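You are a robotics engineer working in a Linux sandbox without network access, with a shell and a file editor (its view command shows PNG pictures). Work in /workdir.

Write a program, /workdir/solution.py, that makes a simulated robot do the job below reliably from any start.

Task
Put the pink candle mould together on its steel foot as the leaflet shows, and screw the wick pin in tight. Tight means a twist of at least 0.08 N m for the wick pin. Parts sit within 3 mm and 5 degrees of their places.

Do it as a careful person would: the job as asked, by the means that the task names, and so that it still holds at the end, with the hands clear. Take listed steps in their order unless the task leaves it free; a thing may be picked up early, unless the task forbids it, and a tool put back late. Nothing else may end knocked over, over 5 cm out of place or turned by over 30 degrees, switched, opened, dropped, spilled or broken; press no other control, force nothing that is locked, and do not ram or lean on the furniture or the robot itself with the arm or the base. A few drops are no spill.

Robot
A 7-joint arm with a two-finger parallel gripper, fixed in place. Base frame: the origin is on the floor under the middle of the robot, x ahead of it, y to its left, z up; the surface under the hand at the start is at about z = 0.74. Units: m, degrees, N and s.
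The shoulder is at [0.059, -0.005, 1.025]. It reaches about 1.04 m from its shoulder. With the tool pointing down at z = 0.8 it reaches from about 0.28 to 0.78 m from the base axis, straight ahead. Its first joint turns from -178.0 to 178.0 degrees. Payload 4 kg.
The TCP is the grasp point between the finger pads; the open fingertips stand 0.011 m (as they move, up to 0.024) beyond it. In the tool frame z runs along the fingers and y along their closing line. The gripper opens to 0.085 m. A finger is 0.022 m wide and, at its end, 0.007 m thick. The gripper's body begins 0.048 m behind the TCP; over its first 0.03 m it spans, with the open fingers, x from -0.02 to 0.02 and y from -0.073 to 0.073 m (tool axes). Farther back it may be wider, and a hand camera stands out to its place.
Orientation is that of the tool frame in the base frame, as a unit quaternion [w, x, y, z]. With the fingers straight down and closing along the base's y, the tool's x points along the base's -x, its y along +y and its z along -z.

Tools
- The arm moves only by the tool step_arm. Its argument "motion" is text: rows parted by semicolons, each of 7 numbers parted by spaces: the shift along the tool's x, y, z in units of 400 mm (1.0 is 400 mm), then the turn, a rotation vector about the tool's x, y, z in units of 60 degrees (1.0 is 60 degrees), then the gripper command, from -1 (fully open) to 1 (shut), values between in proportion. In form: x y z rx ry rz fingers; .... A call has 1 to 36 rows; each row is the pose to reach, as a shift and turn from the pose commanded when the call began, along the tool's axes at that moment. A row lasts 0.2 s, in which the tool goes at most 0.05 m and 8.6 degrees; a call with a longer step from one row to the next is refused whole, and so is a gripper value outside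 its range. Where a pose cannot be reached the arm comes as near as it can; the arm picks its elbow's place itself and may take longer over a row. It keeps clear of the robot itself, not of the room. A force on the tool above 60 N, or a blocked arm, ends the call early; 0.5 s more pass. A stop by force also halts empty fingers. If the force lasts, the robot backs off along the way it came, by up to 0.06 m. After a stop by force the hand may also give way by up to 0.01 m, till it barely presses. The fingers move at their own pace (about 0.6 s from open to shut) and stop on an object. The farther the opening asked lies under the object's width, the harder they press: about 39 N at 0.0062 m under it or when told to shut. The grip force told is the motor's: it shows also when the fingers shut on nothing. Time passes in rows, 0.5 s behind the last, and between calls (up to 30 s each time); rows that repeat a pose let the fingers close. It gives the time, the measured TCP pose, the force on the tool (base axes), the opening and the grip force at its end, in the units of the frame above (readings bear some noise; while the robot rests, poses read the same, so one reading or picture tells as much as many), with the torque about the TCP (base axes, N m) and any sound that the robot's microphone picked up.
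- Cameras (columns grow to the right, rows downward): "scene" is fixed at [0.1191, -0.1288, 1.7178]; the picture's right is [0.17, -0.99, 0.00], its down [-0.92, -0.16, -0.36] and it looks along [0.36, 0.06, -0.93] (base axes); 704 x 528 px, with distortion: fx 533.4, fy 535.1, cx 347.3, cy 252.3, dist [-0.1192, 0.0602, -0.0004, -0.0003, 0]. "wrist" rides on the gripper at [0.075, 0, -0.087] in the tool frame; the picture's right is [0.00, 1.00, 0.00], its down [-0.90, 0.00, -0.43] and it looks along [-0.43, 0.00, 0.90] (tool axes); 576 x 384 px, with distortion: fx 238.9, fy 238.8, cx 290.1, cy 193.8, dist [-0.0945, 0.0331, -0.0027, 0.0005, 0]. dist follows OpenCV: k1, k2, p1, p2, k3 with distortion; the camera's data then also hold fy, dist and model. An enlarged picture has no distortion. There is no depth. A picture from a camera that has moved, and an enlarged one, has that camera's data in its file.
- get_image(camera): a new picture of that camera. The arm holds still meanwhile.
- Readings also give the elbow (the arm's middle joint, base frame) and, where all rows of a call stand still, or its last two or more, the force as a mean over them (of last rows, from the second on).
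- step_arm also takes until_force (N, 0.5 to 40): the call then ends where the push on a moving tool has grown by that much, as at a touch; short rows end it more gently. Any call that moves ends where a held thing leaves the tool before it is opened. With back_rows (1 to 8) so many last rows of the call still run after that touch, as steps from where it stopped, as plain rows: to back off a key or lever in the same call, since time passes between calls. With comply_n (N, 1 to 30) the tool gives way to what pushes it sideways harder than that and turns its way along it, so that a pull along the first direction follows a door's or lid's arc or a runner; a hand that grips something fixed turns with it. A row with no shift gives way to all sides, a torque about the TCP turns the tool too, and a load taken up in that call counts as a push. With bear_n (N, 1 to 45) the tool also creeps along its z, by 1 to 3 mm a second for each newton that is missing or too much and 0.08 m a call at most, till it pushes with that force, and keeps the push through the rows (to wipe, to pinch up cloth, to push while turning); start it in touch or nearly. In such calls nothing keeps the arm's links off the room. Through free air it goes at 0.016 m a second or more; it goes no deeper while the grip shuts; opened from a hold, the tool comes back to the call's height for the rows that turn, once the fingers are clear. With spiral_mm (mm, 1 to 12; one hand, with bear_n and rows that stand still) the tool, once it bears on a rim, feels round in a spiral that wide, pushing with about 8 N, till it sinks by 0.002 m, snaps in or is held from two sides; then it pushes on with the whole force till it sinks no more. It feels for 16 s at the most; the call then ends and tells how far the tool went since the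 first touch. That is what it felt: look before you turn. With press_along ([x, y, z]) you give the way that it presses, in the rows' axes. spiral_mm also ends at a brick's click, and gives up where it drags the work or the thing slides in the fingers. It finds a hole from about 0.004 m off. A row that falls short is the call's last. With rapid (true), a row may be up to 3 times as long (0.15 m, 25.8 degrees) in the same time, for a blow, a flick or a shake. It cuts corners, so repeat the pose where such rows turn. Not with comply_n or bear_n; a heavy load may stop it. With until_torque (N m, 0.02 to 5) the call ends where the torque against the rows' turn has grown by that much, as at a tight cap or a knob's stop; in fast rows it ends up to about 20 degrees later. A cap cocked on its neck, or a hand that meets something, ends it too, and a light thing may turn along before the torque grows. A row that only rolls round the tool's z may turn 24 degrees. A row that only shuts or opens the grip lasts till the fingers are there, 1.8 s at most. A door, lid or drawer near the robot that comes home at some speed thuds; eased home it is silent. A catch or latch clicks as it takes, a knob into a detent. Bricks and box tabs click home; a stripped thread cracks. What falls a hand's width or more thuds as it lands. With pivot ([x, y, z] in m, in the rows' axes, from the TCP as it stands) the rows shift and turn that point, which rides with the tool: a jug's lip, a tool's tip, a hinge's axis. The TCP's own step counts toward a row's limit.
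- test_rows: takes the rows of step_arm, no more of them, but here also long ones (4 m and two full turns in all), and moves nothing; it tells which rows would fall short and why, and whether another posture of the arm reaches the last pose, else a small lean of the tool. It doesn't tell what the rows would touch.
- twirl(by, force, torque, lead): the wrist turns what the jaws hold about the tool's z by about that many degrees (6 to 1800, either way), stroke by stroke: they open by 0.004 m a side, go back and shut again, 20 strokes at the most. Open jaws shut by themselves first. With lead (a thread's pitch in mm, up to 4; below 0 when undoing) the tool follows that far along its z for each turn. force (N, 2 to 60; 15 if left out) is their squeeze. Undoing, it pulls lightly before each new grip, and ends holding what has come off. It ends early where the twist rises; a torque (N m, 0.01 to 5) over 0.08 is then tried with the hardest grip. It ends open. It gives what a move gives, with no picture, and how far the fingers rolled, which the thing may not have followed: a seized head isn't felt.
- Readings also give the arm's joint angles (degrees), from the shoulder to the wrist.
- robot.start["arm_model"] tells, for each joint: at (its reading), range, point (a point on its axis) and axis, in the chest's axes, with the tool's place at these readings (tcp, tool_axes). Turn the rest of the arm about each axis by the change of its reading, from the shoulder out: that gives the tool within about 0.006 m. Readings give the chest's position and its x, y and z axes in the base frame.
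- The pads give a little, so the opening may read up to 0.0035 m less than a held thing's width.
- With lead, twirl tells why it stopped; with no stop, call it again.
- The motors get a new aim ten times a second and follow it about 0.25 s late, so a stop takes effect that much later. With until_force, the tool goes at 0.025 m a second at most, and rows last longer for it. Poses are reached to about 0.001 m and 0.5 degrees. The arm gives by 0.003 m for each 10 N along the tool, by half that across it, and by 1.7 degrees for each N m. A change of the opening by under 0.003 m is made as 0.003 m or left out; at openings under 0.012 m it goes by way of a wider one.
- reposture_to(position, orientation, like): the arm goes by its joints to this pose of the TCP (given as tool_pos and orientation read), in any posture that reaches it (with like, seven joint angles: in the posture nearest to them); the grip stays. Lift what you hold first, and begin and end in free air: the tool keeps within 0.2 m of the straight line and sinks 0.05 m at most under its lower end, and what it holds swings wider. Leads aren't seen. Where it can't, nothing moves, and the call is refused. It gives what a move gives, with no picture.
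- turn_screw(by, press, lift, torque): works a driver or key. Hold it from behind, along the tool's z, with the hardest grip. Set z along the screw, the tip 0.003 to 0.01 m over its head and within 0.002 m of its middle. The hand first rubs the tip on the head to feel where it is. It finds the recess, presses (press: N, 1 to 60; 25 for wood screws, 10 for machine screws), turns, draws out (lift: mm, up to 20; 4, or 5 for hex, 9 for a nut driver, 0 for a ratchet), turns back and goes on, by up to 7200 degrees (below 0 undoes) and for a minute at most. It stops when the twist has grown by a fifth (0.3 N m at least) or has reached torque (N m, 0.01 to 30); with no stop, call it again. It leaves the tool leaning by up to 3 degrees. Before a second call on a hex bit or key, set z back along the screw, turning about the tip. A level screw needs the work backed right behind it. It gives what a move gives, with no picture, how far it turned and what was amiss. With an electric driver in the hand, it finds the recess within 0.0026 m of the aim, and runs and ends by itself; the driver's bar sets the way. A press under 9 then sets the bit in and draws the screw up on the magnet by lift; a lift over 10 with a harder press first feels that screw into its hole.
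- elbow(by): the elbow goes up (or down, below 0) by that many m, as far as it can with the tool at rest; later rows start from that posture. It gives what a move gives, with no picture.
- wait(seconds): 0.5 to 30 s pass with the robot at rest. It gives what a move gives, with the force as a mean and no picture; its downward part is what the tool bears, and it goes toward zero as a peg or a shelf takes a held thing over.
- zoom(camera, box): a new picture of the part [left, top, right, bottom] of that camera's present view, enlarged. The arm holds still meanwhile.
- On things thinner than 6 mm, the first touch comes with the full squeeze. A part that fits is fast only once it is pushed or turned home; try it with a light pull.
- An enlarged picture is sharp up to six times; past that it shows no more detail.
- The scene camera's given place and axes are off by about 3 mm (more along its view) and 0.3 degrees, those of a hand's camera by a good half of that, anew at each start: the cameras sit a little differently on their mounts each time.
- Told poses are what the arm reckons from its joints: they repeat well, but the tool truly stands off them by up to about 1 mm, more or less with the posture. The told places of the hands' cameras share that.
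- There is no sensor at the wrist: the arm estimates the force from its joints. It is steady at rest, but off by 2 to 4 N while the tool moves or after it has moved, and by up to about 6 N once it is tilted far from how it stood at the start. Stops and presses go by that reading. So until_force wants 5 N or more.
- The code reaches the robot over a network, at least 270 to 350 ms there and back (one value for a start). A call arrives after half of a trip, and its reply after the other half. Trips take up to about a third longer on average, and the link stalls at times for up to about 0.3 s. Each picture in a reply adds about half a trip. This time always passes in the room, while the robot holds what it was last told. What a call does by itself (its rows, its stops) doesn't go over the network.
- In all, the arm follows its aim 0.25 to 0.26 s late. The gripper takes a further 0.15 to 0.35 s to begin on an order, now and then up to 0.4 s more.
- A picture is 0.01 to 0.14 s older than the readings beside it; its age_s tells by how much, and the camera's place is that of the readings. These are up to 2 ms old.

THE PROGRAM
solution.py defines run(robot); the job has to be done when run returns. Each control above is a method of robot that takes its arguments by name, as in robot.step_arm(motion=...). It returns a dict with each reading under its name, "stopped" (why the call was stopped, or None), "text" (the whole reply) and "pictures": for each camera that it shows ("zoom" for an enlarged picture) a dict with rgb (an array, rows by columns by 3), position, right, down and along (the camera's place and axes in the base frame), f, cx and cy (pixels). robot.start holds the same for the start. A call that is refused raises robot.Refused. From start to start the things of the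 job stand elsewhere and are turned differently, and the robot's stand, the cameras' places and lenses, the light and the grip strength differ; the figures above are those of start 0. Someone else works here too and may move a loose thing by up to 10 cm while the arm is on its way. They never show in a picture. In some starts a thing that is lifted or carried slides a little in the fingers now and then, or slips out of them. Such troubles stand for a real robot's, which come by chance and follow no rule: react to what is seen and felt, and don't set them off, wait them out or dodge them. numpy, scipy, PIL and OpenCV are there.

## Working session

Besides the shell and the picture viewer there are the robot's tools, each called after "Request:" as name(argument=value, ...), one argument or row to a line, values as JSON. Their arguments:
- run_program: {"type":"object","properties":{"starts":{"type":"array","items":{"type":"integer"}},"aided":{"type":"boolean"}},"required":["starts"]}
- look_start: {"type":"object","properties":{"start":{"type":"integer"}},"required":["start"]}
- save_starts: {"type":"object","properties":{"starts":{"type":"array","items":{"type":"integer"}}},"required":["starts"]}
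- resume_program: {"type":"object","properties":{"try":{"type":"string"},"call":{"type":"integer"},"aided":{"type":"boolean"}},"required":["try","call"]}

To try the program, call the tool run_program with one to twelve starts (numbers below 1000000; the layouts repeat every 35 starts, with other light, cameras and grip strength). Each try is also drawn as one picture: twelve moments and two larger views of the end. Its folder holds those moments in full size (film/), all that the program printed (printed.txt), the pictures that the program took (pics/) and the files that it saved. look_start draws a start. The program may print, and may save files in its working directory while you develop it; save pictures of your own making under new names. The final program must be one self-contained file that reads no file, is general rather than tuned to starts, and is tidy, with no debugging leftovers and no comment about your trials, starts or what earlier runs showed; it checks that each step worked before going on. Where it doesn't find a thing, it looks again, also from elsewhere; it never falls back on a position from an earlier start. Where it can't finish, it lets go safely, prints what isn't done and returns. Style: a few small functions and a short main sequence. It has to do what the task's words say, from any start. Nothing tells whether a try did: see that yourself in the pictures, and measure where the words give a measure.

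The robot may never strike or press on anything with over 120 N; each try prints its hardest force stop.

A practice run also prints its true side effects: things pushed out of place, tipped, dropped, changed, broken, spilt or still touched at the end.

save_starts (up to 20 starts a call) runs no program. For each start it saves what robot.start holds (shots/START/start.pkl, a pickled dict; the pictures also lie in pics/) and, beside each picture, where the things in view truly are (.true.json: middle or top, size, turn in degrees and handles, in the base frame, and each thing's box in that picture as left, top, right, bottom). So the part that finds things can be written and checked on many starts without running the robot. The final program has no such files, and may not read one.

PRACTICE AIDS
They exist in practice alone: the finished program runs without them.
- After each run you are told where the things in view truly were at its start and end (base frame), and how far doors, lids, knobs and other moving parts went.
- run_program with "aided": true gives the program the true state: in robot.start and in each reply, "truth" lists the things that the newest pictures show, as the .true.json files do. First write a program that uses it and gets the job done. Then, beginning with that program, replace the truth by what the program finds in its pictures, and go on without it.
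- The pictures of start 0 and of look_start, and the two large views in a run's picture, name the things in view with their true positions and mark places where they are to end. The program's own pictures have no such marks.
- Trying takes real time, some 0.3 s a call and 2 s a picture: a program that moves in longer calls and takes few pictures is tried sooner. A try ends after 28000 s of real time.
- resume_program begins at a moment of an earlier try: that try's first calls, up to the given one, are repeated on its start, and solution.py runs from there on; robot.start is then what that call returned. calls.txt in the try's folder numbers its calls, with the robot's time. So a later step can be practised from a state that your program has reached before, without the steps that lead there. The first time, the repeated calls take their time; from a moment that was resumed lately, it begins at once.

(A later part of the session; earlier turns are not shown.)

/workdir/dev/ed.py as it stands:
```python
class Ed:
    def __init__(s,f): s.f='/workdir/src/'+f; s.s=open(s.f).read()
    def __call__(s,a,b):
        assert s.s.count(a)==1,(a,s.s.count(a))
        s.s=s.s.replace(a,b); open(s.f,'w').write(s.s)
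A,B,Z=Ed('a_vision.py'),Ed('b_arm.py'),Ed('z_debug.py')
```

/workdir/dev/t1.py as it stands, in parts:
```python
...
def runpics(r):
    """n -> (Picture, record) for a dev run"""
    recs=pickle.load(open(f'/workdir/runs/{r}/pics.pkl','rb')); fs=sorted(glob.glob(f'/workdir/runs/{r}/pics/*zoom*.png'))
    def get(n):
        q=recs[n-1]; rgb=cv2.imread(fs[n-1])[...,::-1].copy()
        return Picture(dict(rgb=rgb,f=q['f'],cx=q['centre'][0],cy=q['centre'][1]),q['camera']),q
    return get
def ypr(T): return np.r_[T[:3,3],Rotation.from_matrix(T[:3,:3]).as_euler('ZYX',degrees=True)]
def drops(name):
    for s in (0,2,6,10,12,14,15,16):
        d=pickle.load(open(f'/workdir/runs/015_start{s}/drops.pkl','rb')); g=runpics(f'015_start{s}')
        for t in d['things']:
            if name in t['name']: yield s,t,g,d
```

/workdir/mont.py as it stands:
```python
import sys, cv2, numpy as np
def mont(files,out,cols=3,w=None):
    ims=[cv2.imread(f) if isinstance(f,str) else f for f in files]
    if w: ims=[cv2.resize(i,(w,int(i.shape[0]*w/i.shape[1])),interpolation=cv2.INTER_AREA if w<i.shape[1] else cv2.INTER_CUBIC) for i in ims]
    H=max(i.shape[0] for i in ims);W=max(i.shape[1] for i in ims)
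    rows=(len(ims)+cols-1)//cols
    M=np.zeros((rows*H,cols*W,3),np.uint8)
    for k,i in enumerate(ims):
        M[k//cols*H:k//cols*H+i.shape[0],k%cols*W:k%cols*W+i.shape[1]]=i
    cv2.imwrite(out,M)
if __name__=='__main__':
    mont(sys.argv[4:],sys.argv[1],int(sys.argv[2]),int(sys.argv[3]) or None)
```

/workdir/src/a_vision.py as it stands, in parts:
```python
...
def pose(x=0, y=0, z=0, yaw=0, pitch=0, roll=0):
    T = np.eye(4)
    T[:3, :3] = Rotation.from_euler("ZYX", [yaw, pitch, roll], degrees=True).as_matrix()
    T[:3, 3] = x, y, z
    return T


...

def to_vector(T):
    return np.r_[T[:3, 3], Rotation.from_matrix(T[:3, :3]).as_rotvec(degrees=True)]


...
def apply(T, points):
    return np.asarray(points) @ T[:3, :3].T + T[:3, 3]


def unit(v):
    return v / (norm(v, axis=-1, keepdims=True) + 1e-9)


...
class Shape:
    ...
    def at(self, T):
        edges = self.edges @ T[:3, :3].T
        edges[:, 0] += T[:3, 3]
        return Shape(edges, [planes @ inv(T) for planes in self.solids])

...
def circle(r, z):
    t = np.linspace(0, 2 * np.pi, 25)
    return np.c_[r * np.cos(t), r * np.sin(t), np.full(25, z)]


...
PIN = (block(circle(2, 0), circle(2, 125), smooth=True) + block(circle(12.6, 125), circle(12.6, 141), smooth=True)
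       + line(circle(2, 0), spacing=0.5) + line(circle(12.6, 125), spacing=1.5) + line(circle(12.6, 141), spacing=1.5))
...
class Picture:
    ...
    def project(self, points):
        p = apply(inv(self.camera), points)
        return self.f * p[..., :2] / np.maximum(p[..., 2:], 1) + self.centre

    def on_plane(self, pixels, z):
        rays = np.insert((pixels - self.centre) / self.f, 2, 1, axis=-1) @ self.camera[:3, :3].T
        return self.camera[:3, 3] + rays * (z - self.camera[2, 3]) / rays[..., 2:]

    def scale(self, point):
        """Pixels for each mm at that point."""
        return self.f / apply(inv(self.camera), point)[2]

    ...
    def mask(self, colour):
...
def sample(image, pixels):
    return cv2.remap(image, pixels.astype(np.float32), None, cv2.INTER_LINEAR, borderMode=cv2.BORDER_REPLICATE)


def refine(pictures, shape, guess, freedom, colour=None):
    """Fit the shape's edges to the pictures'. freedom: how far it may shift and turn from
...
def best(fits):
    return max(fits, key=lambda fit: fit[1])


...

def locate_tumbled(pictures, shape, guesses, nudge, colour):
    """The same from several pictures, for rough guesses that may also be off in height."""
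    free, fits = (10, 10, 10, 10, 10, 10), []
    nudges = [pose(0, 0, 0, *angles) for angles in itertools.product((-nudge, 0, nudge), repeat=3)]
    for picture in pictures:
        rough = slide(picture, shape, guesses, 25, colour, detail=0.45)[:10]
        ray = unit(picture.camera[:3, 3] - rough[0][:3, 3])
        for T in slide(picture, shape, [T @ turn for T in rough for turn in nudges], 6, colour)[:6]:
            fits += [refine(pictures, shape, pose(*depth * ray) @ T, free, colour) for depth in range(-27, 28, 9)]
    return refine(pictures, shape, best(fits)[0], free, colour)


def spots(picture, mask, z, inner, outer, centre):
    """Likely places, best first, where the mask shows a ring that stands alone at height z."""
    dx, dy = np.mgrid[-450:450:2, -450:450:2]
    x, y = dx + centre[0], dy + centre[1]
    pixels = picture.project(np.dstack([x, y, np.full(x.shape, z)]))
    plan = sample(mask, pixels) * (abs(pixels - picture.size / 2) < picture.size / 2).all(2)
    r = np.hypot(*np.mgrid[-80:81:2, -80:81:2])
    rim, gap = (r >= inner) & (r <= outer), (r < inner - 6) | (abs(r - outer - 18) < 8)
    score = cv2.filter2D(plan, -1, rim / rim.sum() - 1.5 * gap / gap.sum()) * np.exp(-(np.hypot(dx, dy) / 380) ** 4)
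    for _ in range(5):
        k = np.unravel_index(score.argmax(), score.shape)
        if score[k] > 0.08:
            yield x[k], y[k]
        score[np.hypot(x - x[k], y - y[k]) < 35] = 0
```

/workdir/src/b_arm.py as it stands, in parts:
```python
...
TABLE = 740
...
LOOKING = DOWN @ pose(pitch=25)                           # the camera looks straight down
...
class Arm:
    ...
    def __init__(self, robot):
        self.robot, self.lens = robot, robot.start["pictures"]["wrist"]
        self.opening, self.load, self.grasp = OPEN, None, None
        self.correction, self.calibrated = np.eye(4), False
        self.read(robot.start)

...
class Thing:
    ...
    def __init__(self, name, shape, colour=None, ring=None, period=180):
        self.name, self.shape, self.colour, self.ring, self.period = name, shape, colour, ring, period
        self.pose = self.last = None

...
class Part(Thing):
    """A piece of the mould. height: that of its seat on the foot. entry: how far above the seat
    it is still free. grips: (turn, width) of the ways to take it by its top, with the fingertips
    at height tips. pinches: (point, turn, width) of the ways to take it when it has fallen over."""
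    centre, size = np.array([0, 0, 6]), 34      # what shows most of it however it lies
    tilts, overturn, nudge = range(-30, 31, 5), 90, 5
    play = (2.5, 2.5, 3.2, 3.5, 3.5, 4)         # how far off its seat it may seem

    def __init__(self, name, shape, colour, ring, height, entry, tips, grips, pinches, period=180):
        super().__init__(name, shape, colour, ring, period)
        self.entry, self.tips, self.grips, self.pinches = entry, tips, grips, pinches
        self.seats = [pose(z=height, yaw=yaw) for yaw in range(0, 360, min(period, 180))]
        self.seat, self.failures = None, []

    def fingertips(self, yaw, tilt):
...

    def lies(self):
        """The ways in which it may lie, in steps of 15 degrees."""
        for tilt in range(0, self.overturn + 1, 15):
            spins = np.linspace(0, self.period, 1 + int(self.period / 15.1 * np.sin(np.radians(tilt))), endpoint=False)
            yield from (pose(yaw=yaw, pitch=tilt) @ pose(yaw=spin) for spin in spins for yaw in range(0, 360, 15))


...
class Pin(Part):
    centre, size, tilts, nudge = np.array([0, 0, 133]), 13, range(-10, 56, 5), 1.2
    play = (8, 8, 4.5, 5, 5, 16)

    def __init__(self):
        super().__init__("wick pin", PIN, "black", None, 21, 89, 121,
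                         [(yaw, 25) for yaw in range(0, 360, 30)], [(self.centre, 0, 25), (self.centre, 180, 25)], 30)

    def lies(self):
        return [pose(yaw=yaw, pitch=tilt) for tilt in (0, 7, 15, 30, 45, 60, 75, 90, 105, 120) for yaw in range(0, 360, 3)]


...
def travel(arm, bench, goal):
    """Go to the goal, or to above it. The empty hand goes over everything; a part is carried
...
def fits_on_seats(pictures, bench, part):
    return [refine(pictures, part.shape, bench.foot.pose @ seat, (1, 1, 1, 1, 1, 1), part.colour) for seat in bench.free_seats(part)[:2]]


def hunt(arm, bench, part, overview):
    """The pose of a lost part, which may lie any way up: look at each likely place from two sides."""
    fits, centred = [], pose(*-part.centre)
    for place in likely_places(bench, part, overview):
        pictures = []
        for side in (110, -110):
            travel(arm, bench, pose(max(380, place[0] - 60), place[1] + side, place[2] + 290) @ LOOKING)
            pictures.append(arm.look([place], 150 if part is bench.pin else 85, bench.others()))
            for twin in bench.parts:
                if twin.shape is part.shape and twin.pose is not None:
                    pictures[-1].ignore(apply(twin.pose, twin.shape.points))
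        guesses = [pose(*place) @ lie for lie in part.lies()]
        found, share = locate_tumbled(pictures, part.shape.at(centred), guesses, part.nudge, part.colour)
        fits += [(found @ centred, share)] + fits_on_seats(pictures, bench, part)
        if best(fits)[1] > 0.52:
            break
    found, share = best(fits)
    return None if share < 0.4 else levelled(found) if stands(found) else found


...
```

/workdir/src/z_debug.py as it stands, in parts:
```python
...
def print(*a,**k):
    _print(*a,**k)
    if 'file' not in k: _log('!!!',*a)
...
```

View /tmp/m.jpg

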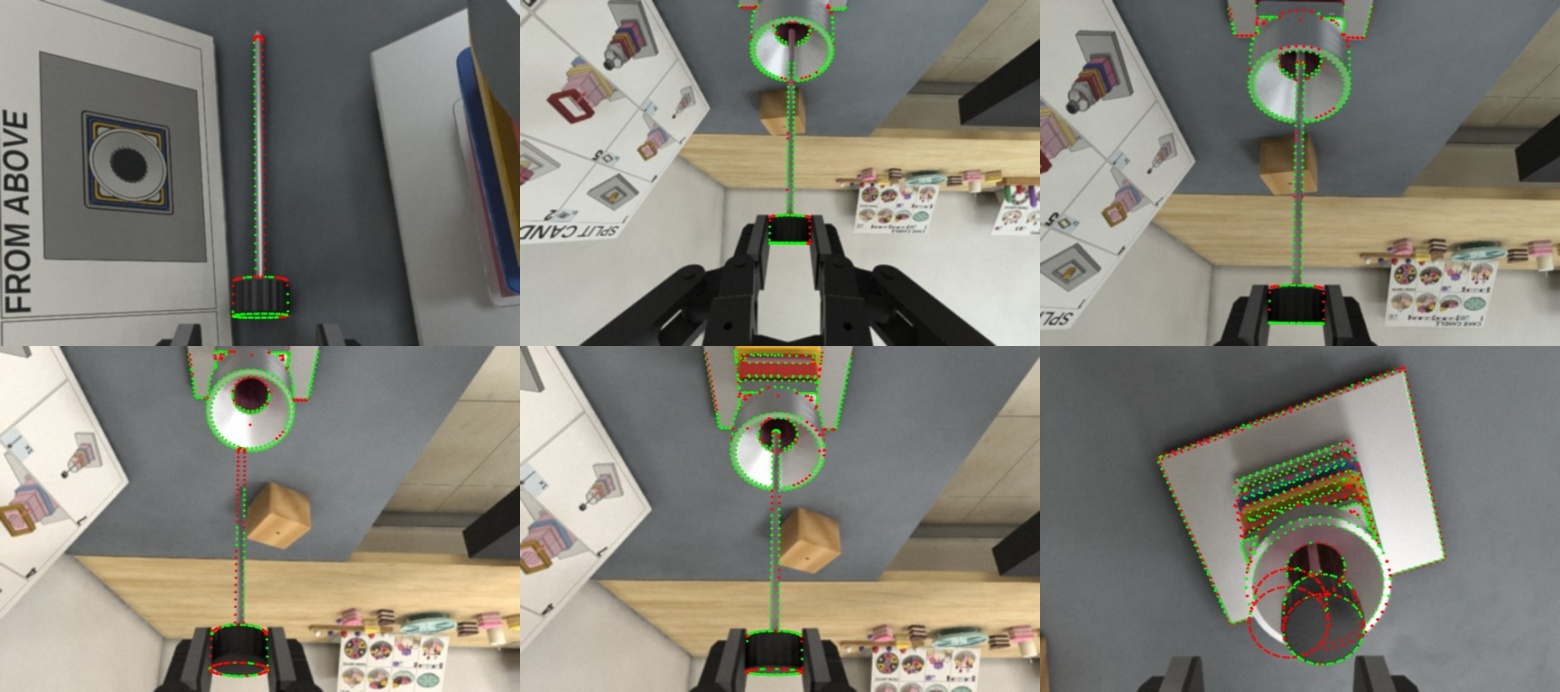

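```bash
cd /workdir; awk '$1>=20 && $1<=140' runs/019_start0/log.txt | grep -v "is_there\|check_known" | sed 's/  */ /g; s/\[ /\[/g; s/ j \[[^]]*\]//' | cut -c1-175
```

```text
 22.6 travel [482.6 23.5 916. 69.4 -0. -0. ] w 49.2 F [0.3, 0.3, 0.8] 
 23.8 fit [482.6 23.5 880. 69.4 -0. -0. ] w 49.2 F [-1.0, -0.9, 0.8] 
 23.8 locate v011 inspect 485 pink share 0.77 [478.1 12.2 740. 69.4 0. -0. ] d [0.3 0.2 -0. -0. 0. -0. ]
 25.4 pick [482.5 24. 880. 69.4 0. -0. ] w 49.2 F [0.8, -0.8, 0.8] 
 27.9 pick [482.5 24. 835. 69.4 0. -0. ] w 49.2 F [-0.1, 0.1, 0.7] 
 29.3 grip [482.5 24. 835. 69.4 0. -0. ] w 34.8 F [-0.4, 0.1, 0.9] 
 35.9 travel [558.7 -168.2 884. -90.1 0. 0. ] w 34.8 F [0.0, -0.2, -0.5] 
 35.9 locate v012 sight_foot 968 share 0.62 [559.1 -134.9 740. 89.8 -0. -0. ] d [0.8 -0.3 0. -0. -0. -0. ]
 35.9 locate v012 measure 485 pink share 0.80 [558.7 -168.8 883.1 -90.3 0.5 -179.9] d [0.5 0. 0.5 -0. -0.3 0. ]
 38.3 set_in [559.1 -150.9 883.7 -90.1 -0.3 0. ] w 34.8 F [0.4, -0.9, -0.4] 
 39.7 set_in [559.1 -150.9 872.5 -90.1 -0.3 0. ] w 34.8 F [0.2, 0.0, 0.8] 
 39.7 locate v013 sight_foot 968 share 0.53 [559.2 -134.7 740. 89.8 0. 0. ] d [0.1 -0.1 -0. 0. 0. -0.1]
 39.7 locate v013 measure 485 pink share 0.81 [558.9 -150.7 872.6 -90.2 -0.4 179.7] d [-0. 0. -0. 0. 0.1 -0. ]
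 42.0 set_in [559.1 -147. 872.5 -90.2 -0.3 0. ] w 34.8 F [0.6, -1.1, -0.1] 
 44.4 set_in [559.1 -147. 851.5 -90.2 -0.3 0. ] w 34.8 F [0.2, -0.5, -0.5] 
 45.8 grip [559.1 -147. 851.5 -90.2 -0.3 0. ] w 46.5 F [0.2, -0.5, 0.6] 
 47.5 release [559.1 -146.8 896.5 -90.2 -0.3 0. ] w 46.5 F [0.4, -1.1, 0.4] 
 47.5 locate v014 sight_foot 968 share 0.56 [558.7 -135.3 740. 89.9 0. 0. ] d [-0.6 0.4 -0. 0. 0. 0.2]
 47.5 locate v014 inspect 485 pink share 0.81 [559.3 -134.9 755.9 -90.3 -0.1 0.1] d [0.2 0.2 -0.1 0.1 -0.1 -0. ]
 47.5 refine v014 fits_on_seats 485 pink share 0.81 [559.3 -135. 756. -90.3 -0.1 0.1] d [-0.4 0.6 -0. 0.1 -0.1 -0.2]
 53.5 travel [400. -80. 1230. 0. -25. -0.] w 46.5 F [0.6, 0.4, -0.3] 
 55.0 grip [400. -80. 1230. 0. -25. -0.] w 85.2 F [1.0, 0.4, -0.6] 
 55.0 PLAN mould half at [407.8 -175.6 740. 119.9 -0. -0. ] grasp [12.5 0. 94.9 0. 0. -0. ] 35 lean 0 0 seat 0.6s
 63.2 travel [401.6 -164.8 916.4 119.9 -0. -0. ] w 49.2 F [0.5, 0.0, 1.4] 
 64.4 fit [401.6 -164.8 880. 119.9 -0. -0. ] w 49.2 F [1.1, -0.4, 1.2] 
 64.4 locate v016 inspect 485 pink share 0.84 [408. -175.4 740. 120. 0. -0. ] d [0.1 -0.3 -0. 0. 0. 0.1]
 66.0 pick [401.7 -164.5 879.9 120. 0. -0. ] w 49.2 F [0.3, 0.0, 0.4] 
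 68.6 pick [401.7 -164.5 834.9 120. 0. -0. ] w 49.2 F [0.1, -0.9, 1.0] 
 70.0 grip [401.7 -164.5 834.9 120. 0. -0. ] w 34.8 F [0.1, -0.9, 1.1] 
 75.3 travel [558.8 -102.8 883.9 89.9 0. -0. ] w 34.8 F [0.3, -0.7, -1.2] 
 75.3 locate v017 sight_foot 1453 share 0.53 [559.4 -134.2 740. 90.1 -0. 0. ] d [1.1 -0.6 0. 0. -0. 0.1]
 75.3 locate v017 measure 485 pink share 0.73 [559. -102.2 883.6 90. -0. -179.8] d [0.4 0.1 0.6 0.1 -0. 0.1]
 77.6 set_in [559.3 -118.1 884.2 90.2 -0. -0.1] w 34.8 F [0.9, -0.1, 0.7] 
 79.0 set_in [559.3 -118.1 872.5 90.2 -0. -0.1] w 34.8 F [0.5, 0.7, -1.1] 
 79.0 locate v018 sight_foot 1453 share 0.52 [558.8 -135. 740. 90.4 0. -0. ] d [-0.7 0.6 -0. -0. 0. 0.3]
 79.0 locate v018 measure 485 pink share 0.72 [559.1 -118.6 872.5 90.1 -0. 179.7] d [0.1 -0. -0.1 -0. -0. 0. ]
 81.2 set_in [558.6 -122.8 872.4 90.5 -0. -0.1] w 34.8 F [0.7, -1.4, 0.0] 
 83.6 set_in [558.6 -122.8 851.4 90.5 -0. -0.1] w 34.8 F [1.7, -0.4, 0.6] 
 85.0 grip [558.6 -122.8 851.4 90.5 -0. -0.1] w 46.5 F [1.7, -0.4, 0.7] 
 86.7 release [558.6 -122.8 896.4 90.5 -0. -0.1] w 46.5 F [1.4, -0.1, 0.5] 
 86.7 locate v019 sight_foot 1453 share 0.57 [559. -134.8 740. 90.3 -0. 0. ] d [0.2 -0.2 0. 0. -0. -0.1]
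 86.7 locate v019 inspect 485 pink share 0.69 [558.6 -134.8 755.9 90.5 -0. -0.2] d [0.1 0.1 -0.1 -0.2 -0. 0.1]
 86.7 refine v019 fits_on_seats 485 pink share 0.69 [558.7 -134.8 755.9 90.5 -0. -0.2] d [0. 0.3 -0.1 -0.2 -0. 0.2]
 92.5 travel [400. -80. 1230. 0. -25. -0.] w 46.5 F [1.6, 0.3, 2.4] 
 94.1 grip [400. -80. 1230. 0. -25. -0.] w 85.2 F [1.5, -0.5, 2.1] 
 94.1 PLAN blue band at [588. 5. 740. 82. 0. 0.] grasp [0. -0. 20.9 -90. 0. -0. ] 62 lean 0 0 seat 1.5s
 101.4 travel [588. 5. 916. -8. 0. -0.] w 76.5 F [1.0, 0.7, 0.4] 
 103.4 fit [588. 5. 805.9 -8. 0. -0. ] w 76.5 F [0.8, -0.9, 1.2] 
 103.4 locate v021 inspect 332 blue share 0.84 [587.9 5.8 739.9 82.1 0. -0. ] d [0.8 0.3 -0.1 -0. 0. 0.1]
 105.0 pick [587.9 5.8 805.8 -7.9 -0. -0. ] w 76.5 F [0.9, -0.8, 0.8] 
 107.8 pick [587.9 5.8 760.8 -7.9 -0. -0. ] w 76.5 F [1.0, 0.0, 0.1] 
 109.3 grip [587.9 5.8 760.8 -7.9 -0. -0. ] w 62.1 F [1.9, -0.3, 0.8] 
 114.2 travel [559. -134.8 883.4 0.3 0. -0. ] w 62.1 F [0.7, -1.8, 0.9] 
 114.2 locate v022 sight_foot 1938 share 0.54 [558.6 -135.1 740. 89.9 0. -0. ] d [-0.3 0.5 -0. -0. 0. -0.4]
 114.2 locate v022 measure 332 blue share 0.80 [559.1 -135.1 882.5 -0. 0. -179.8] d [0.3 0. 0.1 0.1 -0.2 0.2]
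 116.4 set_in [558.3 -135.1 882.6 0. -0.2 -0.1] w 62.1 F [1.9, -1.7, 0.5] 
 117.6 set_in [558.3 -135.1 873. 0. -0.2 -0.1] w 62.1 F [0.2, -1.2, -0.3] 
 117.6 locate v023 sight_foot 1938 share 0.55 [558.6 -135.1 740. 90. 0. -0. ] d [0. -0. -0. -0. 0. 0.1]
 117.6 locate v023 measure 332 blue share 0.75 [558.2 -135. 873. 0.1 -0.1 -179.9] d [-0. -0. -0. -0.1 -0.1 0. ]
 119.8 set_in [558.3 -135.1 872.9 0.2 -0.4 -0. ] w 62.1 F [1.1, 0.1, 0.6] 
 124.6 set_in [558. -135.6 825. 0.3 -0.3 -0. ] ('OFF', array([-0.2, 0.5, -18.1, 0. , -0. , -0.2])) w 62.1 F [0.6, 0.3, 0.9] stopped in row 20: the force on the tool changed by
 127.3 set_in [558.3 -135.1 872.9 0.2 -0.4 -0. ] w 62.1 F [1.1, -0.6, 0.5] 
 128.3 set_in [558.3 -135.1 872.9 0.2 -0.4 -0. ] w 62.1 F [1.1, -0.6, 0.4] 
 129.3 set_in [558.3 -135.1 872.9 0.2 -0.4 -0. ] w 62.1 F [1.0, -0.7, 0.5] 
 129.3 locate v024 sight_foot 1938 share 0.55 [558.5 -135. 740. 89.8 0. -0. ] d [0.1 0.1 -0. -0. 0. -0.1]
 129.3 locate v024 measure 332 blue share 0.77 [558.9 -134.4 873. 0.3 -0.4 179.9] d [-0. -0. 0.1 -0.1 0.1 0. ]
 131.5 set_in [558.3 -135. 873. 0.1 -0.2 0.1] w 62.1 F [0.3, 0.1, 2.4] 
 136.5 set_in [557.6 -135.1 824.4 0. -0.2 -0. ] ('OFF', array([-0.6, 0.1, -17.4, -0.1, 0. , 0.1])) w 62.1 F [-0.2, 0.6, 1.0] stopped in row 21: the force on the tool changed b
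 138.1 SLIP at [558.4 -135.3 844.6 0. -0.2 -0.1] set_in fit w 74.1 INJECTED: left the tool []
 138.1 !!! Trying again: the blue band slipped out of the fingers.
```

```bash
cd /workdir; for r in runs/01[6-9]*; do echo "== $r"; grep "PLAN.*band\|set_in.*stopped" $r/log.txt | sed 's/  */ /g; s/\[ /\[/g; s/ j \[.*//; s/ F \[.*//' | cut -c1-130; done; grep -n "" runs/019_start0/calls.txt | sed -n 1,3p; grep -n "12[0-9]\.[0-9] s\|t=12[0-9]" runs/019_start0/calls.txt | head -3 | cut -c1-200
```

```text
== runs/016_start0
== runs/017_start5
 90.6 PLAN blue band at [550.2 141.5 739.9 53.3 0. 0. ] grasp [0. 0. 22.7 0. 0. -0. ] 54 lean 0 0 seat 0.6s
 135.3 PLAN yellow band at [505.9 -136.8 739.9 101.2 -0. 0. ] grasp [0. -0. 22. -90. 0. -0.] 57.0 lean 0 0 seat 0.6s
 174.2 PLAN red band at [490.3 47.9 739.9 23.3 0. -0. ] grasp [0. 0. 24.5 0. 0. -0. ] 44 lean 0 0 seat 0.4s
 214.8 PLAN red band at [659.9 -89.3 826.3 -89.8 0.5 0.2] grasp [-0. 0. 23.1 90. 0. -0. ] 52 lean 1 0 seat 0.5s
== runs/018_start1
 32.0 SLIP at [618.5 -253.2 865. -38.3 -0.3 0.1] travel set_in w 25.2 stopped in row 9: the held thing left the tool; the commande
 90.2 SLIP at [703.6 -155.3 884.1 -87.4 -0.2 -0.1] travel set_in w 25.2 stopped in row 19: the held thing left the tool; the comma
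 321.9 PLAN blue band at [629.9 41.7 740. -0. -0. 0. ] grasp [-1.8 0. 23.6 0. -5. -0. ] 54 lean 5 5 seat 0.7s
 367.2 PLAN yellow band at [683.4 -67.2 740. 166. -0. 0. ] grasp [-0. 0. 22. 90. 0. -0.] 57.0 lean 0 0 seat 0.9s
 407.6 PLAN red band at [595.3 -65.4 740. 53. 0. 0. ] grasp [0. -0. 23.1 -90. 0. -0. ] 52 lean 0 0 seat 0.4s
== runs/018_start11
 79.2 set_in [558.4 -121.8 860.7 -90.2 0.4 0.2] ('OFF', array([-0.5, -0. , -5.2, 0.2, -0.1, 0.1])) w 34.9
 98.5 PLAN blue band at [411.9 -66.1 740. 64.4 -0. 0. ] grasp [0. -0. 20.9 -90. 0. -0. ] 62 lean 0 0 seat 0.5s
 119.1 PLAN blue band at [467.8 14. 740. 64.3 0. 0. ] grasp [-0. -0. 22.7 180. 0. -0. ] 54 lean 0 0 seat 0.6s
 178.2 PLAN yellow band at [439.5 -180.2 740. 23.9 -0. 0. ] grasp [0. -0. 22. -90. 0. -0.] 57.0 lean 0 0 seat 0.6s
 193.9 SLIP at [437.3 -175.8 789.6 -58.7 -0.3 0. ] travel set_in w 47.199999999999996 stopped in row 5: the held thing left the to
 243.7 PLAN yellow band at [439.9 -180.6 740. -156.2 0. 0. ] grasp [-0. 0. 22. 90. 0. -0.] 57.0 lean 0 0 seat 0.6s
 285.9 set_in [558.8 -135.2 846. -0.5 -0.3 0.5] ('OFF', array([0.6, -0.5, -17.9, 0.3, 0.2, 0.3])) w 56.9
 305.8 PLAN red band at [589. 11.8 740. 6.6 -0. -0. ] grasp [0. 0. 24.5 0. 0. -0. ] 44 lean 0 0 seat 0.7s
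 698.7 PLAN red band at [559.2 -169. 783.5 179.1 4.8 86.3] grasp [0. 15.6 0.3 -90. 70. 180. ] 52 lean 24 20 ('table', array([564.8
 906.8 PLAN red band at [557.8 -144. 777.4 87.8 9.7 -6.5] grasp [0. 10.3 25.8 -90. -30. 0. ] 52 lean 38 30 seat 1.0s
1004.5 PLAN red band at [558.3 -146. 773.2 -0.8 -5.5 10.1] grasp [0. -7. 25.6 -90. 20. 0. ] 52 lean 31 20 seat 0.9s
1202.3 PLAN red band at [558.8 -146.7 773.2 -179.1 -5.7 9.7] grasp [-0. -10.6 18.7 90. -40. -0. ] 52 lean 50 40 ('table', array([5
1291.2 PLAN red band at [556.4 -167.5 782.5 -179.2 -5. 83.6] grasp [0. 15.6 0.3 -90. 70. 180. ] 52 lean 27 20 ('table', array([564
1384.2 PLAN red band at [558.8 -147.4 775.9 178.5 9.5 10.6] grasp [-0. 12.7 16.6 -90. -50. 0. ] 52 lean 40 50 ('table', array([558
1497.0 PLAN red band at [557.9 -144.4 772.5 -0.5 -1.1 17.4] grasp [0. -5.3 25.2 -90. 15. 0. ] 52 lean 32 15 seat 0.9s
== runs/018_start3
 92.2 PLAN blue band at [540.7 149.6 740. 0.1 -0. -0. ] grasp [0. -0. 20.9 -90. 0. -0. ] 62 lean 0 0 seat 0.8s
 133.8 PLAN yellow band at [455.3 -233.9 740. 170.5 -0. -0. ] grasp [-0. -0. 23.6 180. 0. -0. ] 49.0 lean 0 0 seat 0.4s
 177.7 PLAN red band at [456.2 137.6 740. 135.8 0. 0. ] grasp [0. -0. 23.1 -90. 0. -0. ] 52 lean 0 0 seat 0.5s
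== runs/018_start4
 90.1 PLAN blue band at [481.2 -10.4 740. 116.7 -0. 0. ] grasp [0. -0. 20.9 -90. 0. -0. ] 62 lean 0 0 seat 0.5s
 130.0 PLAN yellow band at [725. -172.1 740. 88.9 -0. 0. ] grasp [0. -0. 22. -90. 0. -0.] 57.0 lean 0 0 seat 0.6s
 169.5 PLAN red band at [697.4 12.7 740. 170.5 0. 0. ] grasp [-0. -0. 24.5 180. 0. -0. ] 44 lean 0 0 seat 0.5s
 224.9 SLIP at [475.1 -274.8 790. 31.2 0.1 -0.2] travel set_in w 44.1 stopped in row 5: the held thing left the tool; the commande
== runs/018_start9
 103.3 PLAN blue band at [519.9 80.7 739.9 43.5 0. -0. ] grasp [0. 0. 22.7 0. 0. -0. ] 54 lean 0 0 seat 0.7s
 146.9 PLAN yellow band at [543.7 -191.7 740. 69.7 -0. -0. ] grasp [0. -0. 22. -90. 0. -0.] 57.0 lean 0 0 seat 0.8s
 186.0 PLAN red band at [523.3 -88.1 740. 166.7 0. -0. ] grasp [-0. -0. 24.5 180. 0. -0. ] 44 lean 0 0 seat 0.5s
 253.6 set_in [658.4 -134.2 880.3 -91.1 -0.4 -0.2] ('OFF', array([-0.8, 0.1, -7.5, -0.5, 0.1, -0. ])) w 53.2
== runs/019_start0
 94.1 PLAN blue band at [588. 5. 740. 82. 0. 0.] grasp [0. -0. 20.9 -90. 0. -0. ] 62 lean 0 0 seat 1.5s
 124.6 set_in [558. -135.6 825. 0.3 -0.3 -0. ] ('OFF', array([-0.2, 0.5, -18.1, 0. , -0. , -0.2])) w 62.1
 136.5 set_in [557.6 -135.1 824.4 0. -0.2 -0. ] ('OFF', array([-0.6, 0.1, -17.4, -0.1, 0. , 0.1])) w 62.1
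 151.9 PLAN blue band at [559.4 -134.7 785.5 90.5 0.2 -0.1] grasp [0. -0. 20.9 -90. 0. -0. ] 62 lean 0 0 seat 1.0s
 187.1 PLAN yellow band at [425.6 -62.2 740. 59. -0. 0. ] grasp [0. -0. 22. -90. 0. -0.] 57.0 lean 0 0 seat 0.8s
 225.9 PLAN red band at [415.3 -310.4 740. 11. -0. 0. ] grasp [0. -0. 23.1 -90. 0. -0. ] 52 lean 0 0 seat 0.8s
 793.8 set_in [559.2 -160.8 918.3 -88. 52.8 1.3] ('OFF', array([-7.8, -0.2, -6.7, 0.2, -0.1, -0.3])) w 25.2
 809.8 set_in [558.9 -161.2 917.9 -88.7 52.7 1. ] ('OFF', array([-7.9, -0.5, -5.9, 0.1, 0.1, 0.1])) w 25.2
 825.9 set_in [558.4 -161. 917.4 -88. 52.8 1.8] ('OFF', array([-8. , -0.2, -5.5, 0.1, -0.2, -0.2])) w 25.2
 899.1 SLIP at [676.8 -110.2 837.8 -95.9 -28.7 2.5] travel set_in w 15.299999999999999 stopped in row 6: the held thing left the t
== runs/019_start13
 216.3 PLAN blue band at [516.3 157.8 740. 145.5 -0. 0. ] grasp [0. -0. 20.9 -90. 0. -0. ] 62 lean 0 0 seat 0.8s
 308.9 PLAN blue band at [625.3 61.1 749.7 88.4 16. -0.3] grasp [0. -0. 20.9 -90. 0. -0. ] 62 lean 16 0 seat 1.2s
 352.9 PLAN blue band at [654. 104.5 740. 91.4 0. 0. ] grasp [0. -0. 20.9 -90. 0. -0. ] 62 lean 0 0 seat 1.1s
 414.4 PLAN yellow band at [648.4 -171.8 740. 52.8 0. 0. ] grasp [0. -0. 22. -90. 0. -0.] 57.0 lean 0 0 seat 1.2s
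 456.4 PLAN red band at [528. 45.6 740. 29.5 0. -0. ] grasp [0. 0. 24.5 0. 0. -0. ] 44 lean 0 0 seat 0.8s
== runs/019_start2
 166.7 PLAN blue band at [479.2 -50.4 740. 74.9 -0. -0. ] grasp [0. -0. 20.9 -90. 0. -0. ] 62 lean 0 0 seat 1.0s
 240.4 PLAN blue band at [608.7 -185.8 799.7 -89.6 -2. 8.7] grasp [-0. 1.6 21.8 90. 5. -0. ] 62 lean 4 5 seat 1.0s
 303.0 PLAN yellow band at [685. -325.3 740. 134.4 0. 0. ] grasp [-0. -0. 23.6 180. 0. -0. ] 49.0 lean 0 0 seat 0.8s
 349.9 PLAN yellow band at [608.4 -186.1 806.5 -89.1 -0.1 0.4] grasp [-0. 0. 22. 90. 0. -0.] 57.0 lean 0 0 seat 0.9s
 383.8 PLAN red band at [475.8 -175.1 740. 47.1 0. -0. ] grasp [0. -0. 23.1 -90. 0. -0. ] 52 lean 0 0 seat 1.2s
 417.5 PLAN red band at [521.2 -197.7 740. 65.1 0. 0. ] grasp [0. -0. 23.1 -90. 0. -0. ] 52 lean 0 0 seat 1.2s
== runs/019_start7
1:1 0.2 s zoom
2:2 7.1 s step_arm
3:3 9.5 s step_arm
66:66 124.6 s step_arm
67:67 127.3 s step_arm
68:68 128.3 s step_arm
```

```bash
cd /workdir; python3 mont.py /tmp/m.jpg 2 800 runs/019_start0/v02{3,4}.jpg
```

```text
(no output)
```

View /tmp/m.jpg

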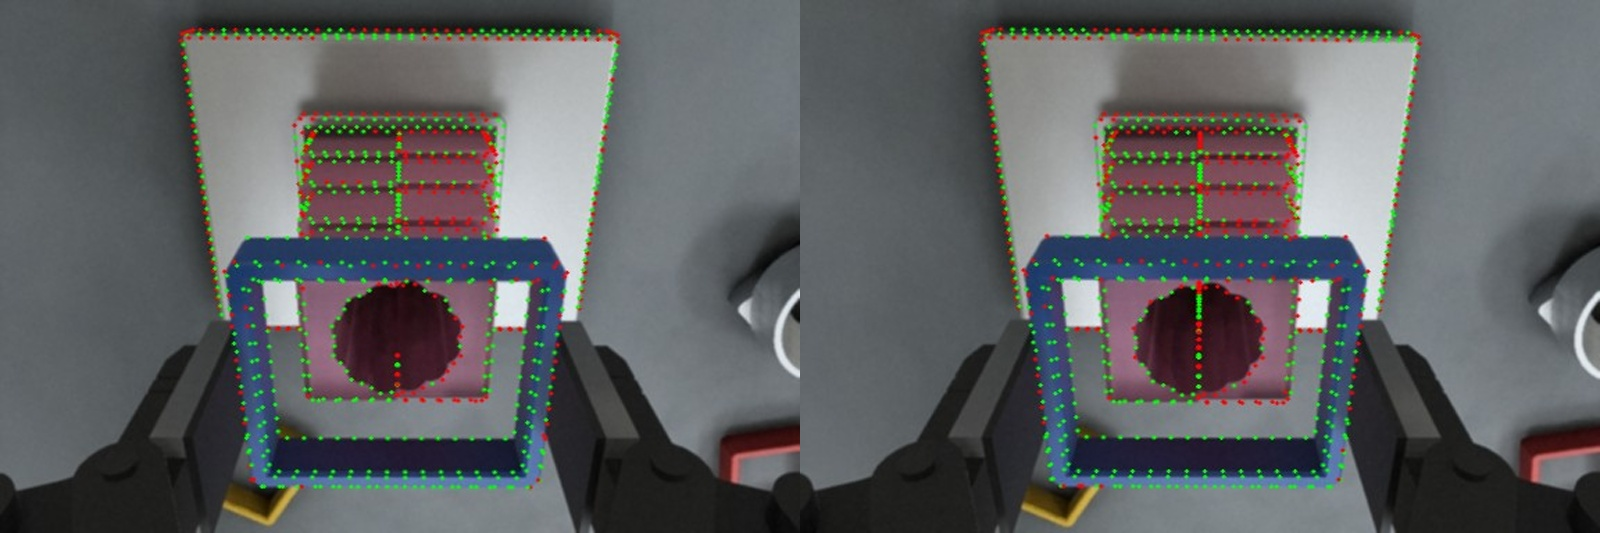

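```bash
cd /workdir/dev; cat > e20.py <<'EOF'
from ed import *
A('''def locate_tumbled(pictures, shape, guesses, nudge, colour):''','''def locate_tumbled(pictures, shape, guesses, colour):''')
A('''itertools.product((-nudge, 0, nudge), repeat=3)''','''itertools.product((-5, 0, 5), repeat=3)''')
A('''def spots(picture,''','''def black_lump(pictures, place):
    """The point near that place which all pictures show as the middle of something black."""
    grid = place + np.mgrid[-60:61:1.5, -60:61:1.5, -30:60:2].reshape(3, 81, -1).transpose(1, 2, 0)
    shown = [sample(cv2.GaussianBlur(picture.mask("black"), (0, 0), 6 * picture.scale(place)), picture.project(grid)) for picture in pictures]
    return grid.reshape(-1, 3)[np.sum(shown, 0).argmax()]


def rod_ends(pictures, start, ends):
    """Those of the ends to which the pictures most clearly show a thin rod from the start."""
    score = 0
    for picture in pictures:
        pixels = picture.project(start + np.linspace(0.15, 1, 24)[:, None, None] * (ends - start))
        across = unit(pixels[-1] - pixels[0])[:, ::-1] * (-3.5, 3.5) * picture.scale(start)
        left, middle, right = (sample(picture.image, pixels + k * across) for k in (-1, 0, 1))
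        score += np.clip(norm(2 * middle - left - right, axis=2) - norm(left - right, axis=2), 0, 0.1).sum(0)
    for _ in range(8):
        end = ends[score.argmax()]
        score[norm(ends - end, axis=1) < 8] = 0
        yield end


def spots(picture,''')
B('''    tilts, overturn, nudge = range(-30, 31, 5), 90, 5
''','''    tilts, overturn = range(-30, 31, 5), 90
''')
B('''    def lies(self):
        """The ways in which it may lie, in steps of 15 degrees."""
        for tilt in range(0, self.overturn + 1, 15):
            spins = np.linspace(0, self.period, 1 + int(self.period / 15.1 * np.sin(np.radians(tilt))), endpoint=False)
            yield from (pose(yaw=yaw, pitch=tilt) @ pose(yaw=spin) for spin in spins for yaw in range(0, 360, 15))
''','''    def find(self, pictures, place):
        """Its pose, any way up, with its centre near that place, and the share of its edges that were met."""
        guesses, centred = [], pose(*-self.centre)
        for tilt in range(0, self.overturn + 1, 15):
            spins = np.linspace(0, self.period, 1 + int(self.period / 15.1 * np.sin(np.radians(tilt))), endpoint=False)
            guesses += [pose(*place, yaw, tilt) @ pose(yaw=spin) for spin in spins for yaw in range(0, 360, 15)]
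        found, share = locate_tumbled(pictures, self.shape.at(centred), guesses, self.colour)
        return found @ centred, share
''')
B('''    centre, size, tilts, nudge = np.array([0, 0, 133]), 13, range(-10, 56, 5), 1.2
''','''    centre, size, tilts = np.array([0, 0, 133]), 13, range(-10, 56, 5)
''')
B('''        super().__init__("wick pin", PIN, "black", None, 21, 89, 121,
                         [(yaw, 25) for yaw in range(0, 360, 30)], [(self.centre, 0, 25), (self.centre, 180, 25)], 30)

    def lies(self):
        return [pose(yaw=yaw, pitch=tilt) for tilt in (0, 7, 15, 30, 45, 60, 75, 90, 105, 120) for yaw in range(0, 360, 3)]
''','''        pinches = [((0, 0, z), yaw, width) for z, width in ((133, 25), (105, 4), (80, 4)) for yaw in range(135, 226, 15)]
        super().__init__("wick pin", PIN, "black", None, 21, 89, 121, [(yaw, 25) for yaw in range(0, 360, 15)], pinches, 30)

    def find(self, pictures, place):
        knob, centred = black_lump(pictures, place), pose(*-self.centre)
        angles = np.mgrid[0:360:1, 0:121:2].reshape(2, -1).T
        tips = knob - Rotation.from_euler("ZY", angles, degrees=True).apply(self.centre)
        axes = [self.centre] + [knob - tip for tip in rod_ends(pictures, knob, tips[tips[:, 2] > TABLE - 5])]
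        found, share = best(refine(pictures, PIN.at(centred), pointing(knob, axis), (3, 3, 3, 3, 3, 0.01)) for axis in axes)
        return pointing(found[:3, 3], found[:3, 2]) @ centred, share
''')
A('''def to_vector(T):''','''def pointing(place, axis):
    """The pose at that place whose z lies along the axis and whose y is level."""
    return pose(*place, *np.degrees([np.arctan2(axis[1], axis[0]), np.arctan2(norm(axis[:2]), axis[2])]))


def to_vector(T):''')
B('''look at each likely place from two sides."""
    fits, centred = [], pose(*-part.centre)
''','''look at each likely place from three sides."""
    fits = []
''')
B('''        for side in (110, -110):
            travel(arm, bench, pose(max(380, place[0] - 60), place[1] + side, place[2] + 290) @ LOOKING)
''','''        for x, y, z in place + [(-40, 110, 290), (-200, 0, 290), (-40, -110, 290)]:
            travel(arm, bench, pose(max(340, x), y, z) @ LOOKING)
''')
B('''        guesses = [pose(*place) @ lie for lie in part.lies()]
        found, share = locate_tumbled(pictures, part.shape.at(centred), guesses, part.nudge, part.colour)
        fits += [(found @ centred, share)] + fits_on_seats(pictures, bench, part)
''','''        fits += [part.find(pictures, place)] + fits_on_seats(pictures, bench, part)
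''')
EOF
python3 e20.py; cd ..; cat src/a_vision.py src/b_arm.py > dev/core.py; cd dev; cat tum.py | head -40; cat > pin1.py <<'EOF'
import t1; from t1 import runpics,draw,ypr,drops,mont,time,cv2,np
from core import *
import core
t1.Picture=Picture
pin=Pin(); ims=[]
for r,ns,place in (('019_start0',(55,56,50),(678,-116,766)),('019_start2',(64,65,61),(610,-120,766)),('019_start13',(63,64,62),(730,190,766)),('019_start13',(73,74,70),(715,180,830))):
    g=runpics(r); ps=[g(n)[0] for n in ns]; t=time.time()
    T,s=pin.find(ps,np.array(place,float)); print(r,round(s,2),ypr(T),'knob',apply(T,pin.centre),black_lump(ps,np.array(place,float)),round(time.time()-t,1))
EOF
python3 pin1.py
```

```text
import os; os.environ['OMP_NUM_THREADS']=os.environ['OPENBLAS_NUM_THREADS']='1'
from t1 import *
import a_vision as V
from multiprocessing import Pool
cv2.setNumThreads(1)
SH={'pink':(HALF,'pink',360,180,(12,0,42)),'blue':(band_shape(31,27),'blue',180,90,(0,0,6)),'yellow':(band_shape(28.5,24.5),'yellow',180,90,(0,0,6)),'red':(band_shape(26,22),'red',180,90,(0,0,6)),'funnel':(FUNNEL,None,180,180,(0,0,14)),'wick':(PIN,None,1,120,(0,0,133))}
CEN={'pink':(14.5,0,46),'funnel':(0,0,14),'wick':(0,0,70.5)}
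def lies(period,top,step=15,ystep=15):
    return [pose(yaw=yaw,pitch=tilt)@pose(yaw=spin) for tilt in range(0,top+1,step) for spin in np.linspace(0,period,1+int(period/step*np.sin(np.radians(tilt))*.99),endpoint=False) for yaw in np.arange(0,360,ystep)]
def tumbled(ps,shape,place,mid,period,top,colour):
    sh=shape.at(pose(*-np.array(mid,float)))
    g=[pose(*place)@R for R in lies(period,top,15,3 if shape is PIN else 15)]
    fits=[]
    for p in ps:
        best=slide(p,sh,g,25,colour,detail=0.45)[:10]
        k=1.2 if shape is PIN else 5
        h=[T@from_vector(np.r_[0,0,0,r]) for T in best for r in np.mgrid[-1:2,-1:2,-1:2].reshape(3,-1).T*k]
        ray=unit(p.camera[:3,3]-place)
        fits+=[refine(ps,sh,pose(*ray*dz)@T,(10,10,10,10,10,10),colour) for T in slide(p,sh,h,6,colour)[:6] for dz in range(-18,19,9)]
    T,s=max(fits,key=lambda f:f[1])
    T,s=refine(ps,sh,T,(10,10,10,10,10,10),colour)
    return T@pose(*-np.array(mid,float)),s
def one(a):
    key,i=a
    s,t,g,d=list(drops(key))[i]; shape,col,period,top,mid=SH[key]
    mate=[u for u in d['things'] if u['centre']==t['centre'] and u['n']>t['n']]
    if not mate: return None
    p,q=g(t['n']); c=np.array(t['centre'])*1000; p2,_=g(mate[0]['n'])
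    if c[2]<700: return None
    foot=FOOT+sum((HALF.at(x) for x in d['seats'][:2] if x is not None),Shape())
    if key=='pink' and d['seats'][0] is not None: return None
    p.blockers=p2.blockers=foot.at(d['foot'])+LEAFLET.at(d['leaflet'])+STAND.at(d['stand'])
    rng=np.random.default_rng(i)
    if key=='wick':
        v=cv2.blur(p.hsv[...,2],(35,35)); m=np.ones_like(v); cv2.circle(m,tuple(p.project(c).astype(int)),int(80*p.scale(c)),0,-1); k=np.unravel_index((v+m).argmin(),v.shape); px=np.array(k[::-1],float)
    else: px=p.project(c)
    place=p.on_plane(px,760)+np.r_[rng.normal(0,6,2),0]
    t0=time.time(); T,sh=tumbled([p,p2],shape,place,mid,period,top,col)
    e=apply(T,CEN.get(key,(0,0,6)))-c; tilt=np.degrees(np.arccos(T[2,2]))
    im=draw(p,shape,T,s=1.5); u=(p.project(c)*1.5).astype(int); r=int((85 if key=='wick' else 58)*1.5*p.scale(c))
019_start0 0.43 [ 668.13 -250.76  736.15  -97.26   89.45  180.  ] knob [ 684.94 -118.83  734.89] [ 684. -119.  736.] 0.4
019_start2 0.52 [ 507.2  -213.24  739.05   42.34   78.85    0.  ] knob [ 603.65 -125.35  764.76] [ 602.5 -121.5  764. ] 0.4
019_start13 0.53 [753.93  64.73 739.63 114.    58.71  -0.  ] knob [707.71 168.56 808.71] [707.5 169.  808. ] 0.4
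019_start13 0.53 [753.78  64.11 741.61 113.67  59.21  -0.  ] knob [707.92 168.75 809.7 ] [709. 171. 806.] 0.4
```

```bash
cd /workdir/dev; cat > pin2.py <<'EOF'
import t1; from t1 import runpics,draw,ypr,drops,mont,time,cv2,np
from core import *
t1.Picture=Picture
ims=[]
def add(p,c):
    v=p.hsv[...,2]; s=p.scale(c); u=p.project(c).astype(int); r=int(60*s); k=int(36*s)|1
    m=(v<0.75*np.median(v))&(1.3*v+.013<cv2.morphologyEx(v,cv2.MORPH_CLOSE,np.ones((k,k))))
    im=(p.image[...,::-1]*255).astype(np.uint8); im2=im.copy(); im2[m]=(0,0,255); im2[p.mask('black')>0,1]=255
    for i in (im,im2): ims.append(cv2.resize(cv2.copyMakeBorder(i,r,r,r,r,0)[u[1]:u[1]+2*r,u[0]:u[0]+2*r],(160,160)))
for r,ns,place in (('019_start0',(55,56),(678,-116,753)),('019_start2',(64,65),(603,-125,766)),('019_start13',(63,),(708,168,808))):
    g=runpics(r)
    for n in ns: add(g(n)[0],np.array(place,float))
for s,t,g,d in drops('wick'):
    c=np.array(t['centre'])*1000
    if c[2]>700: p=g(t['n'])[0]; v=cv2.blur(p.hsv[...,2],(35,35)); m=np.ones_like(v); cv2.circle(m,tuple(p.project(c).astype(int)),int(80*p.scale(c)),0,-1); k=np.unravel_index((v+m).argmin(),v.shape); add(p,p.on_plane(np.array(k[::-1],float),753)); print(s,t['n'],c)
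mont(ims,'/tmp/m.jpg',10)
EOF
python3 pin2.py
```

```text
0 25 [ 549. -152.  767.]
0 33 [ 549. -152.  767.]
6 32 [ 766. -172.  754.]
6 40 [ 766. -172.  754.]
10 32 [ 724. -135.  748.]
10 40 [ 724. -135.  748.]
12 25 [ 644. -211.  748.]
12 33 [ 644. -211.  748.]
14 25 [690.  11. 748.]
14 33 [690.  11. 748.]
16 32 [347. -14. 742.]
16 40 [347. -14. 742.]
```

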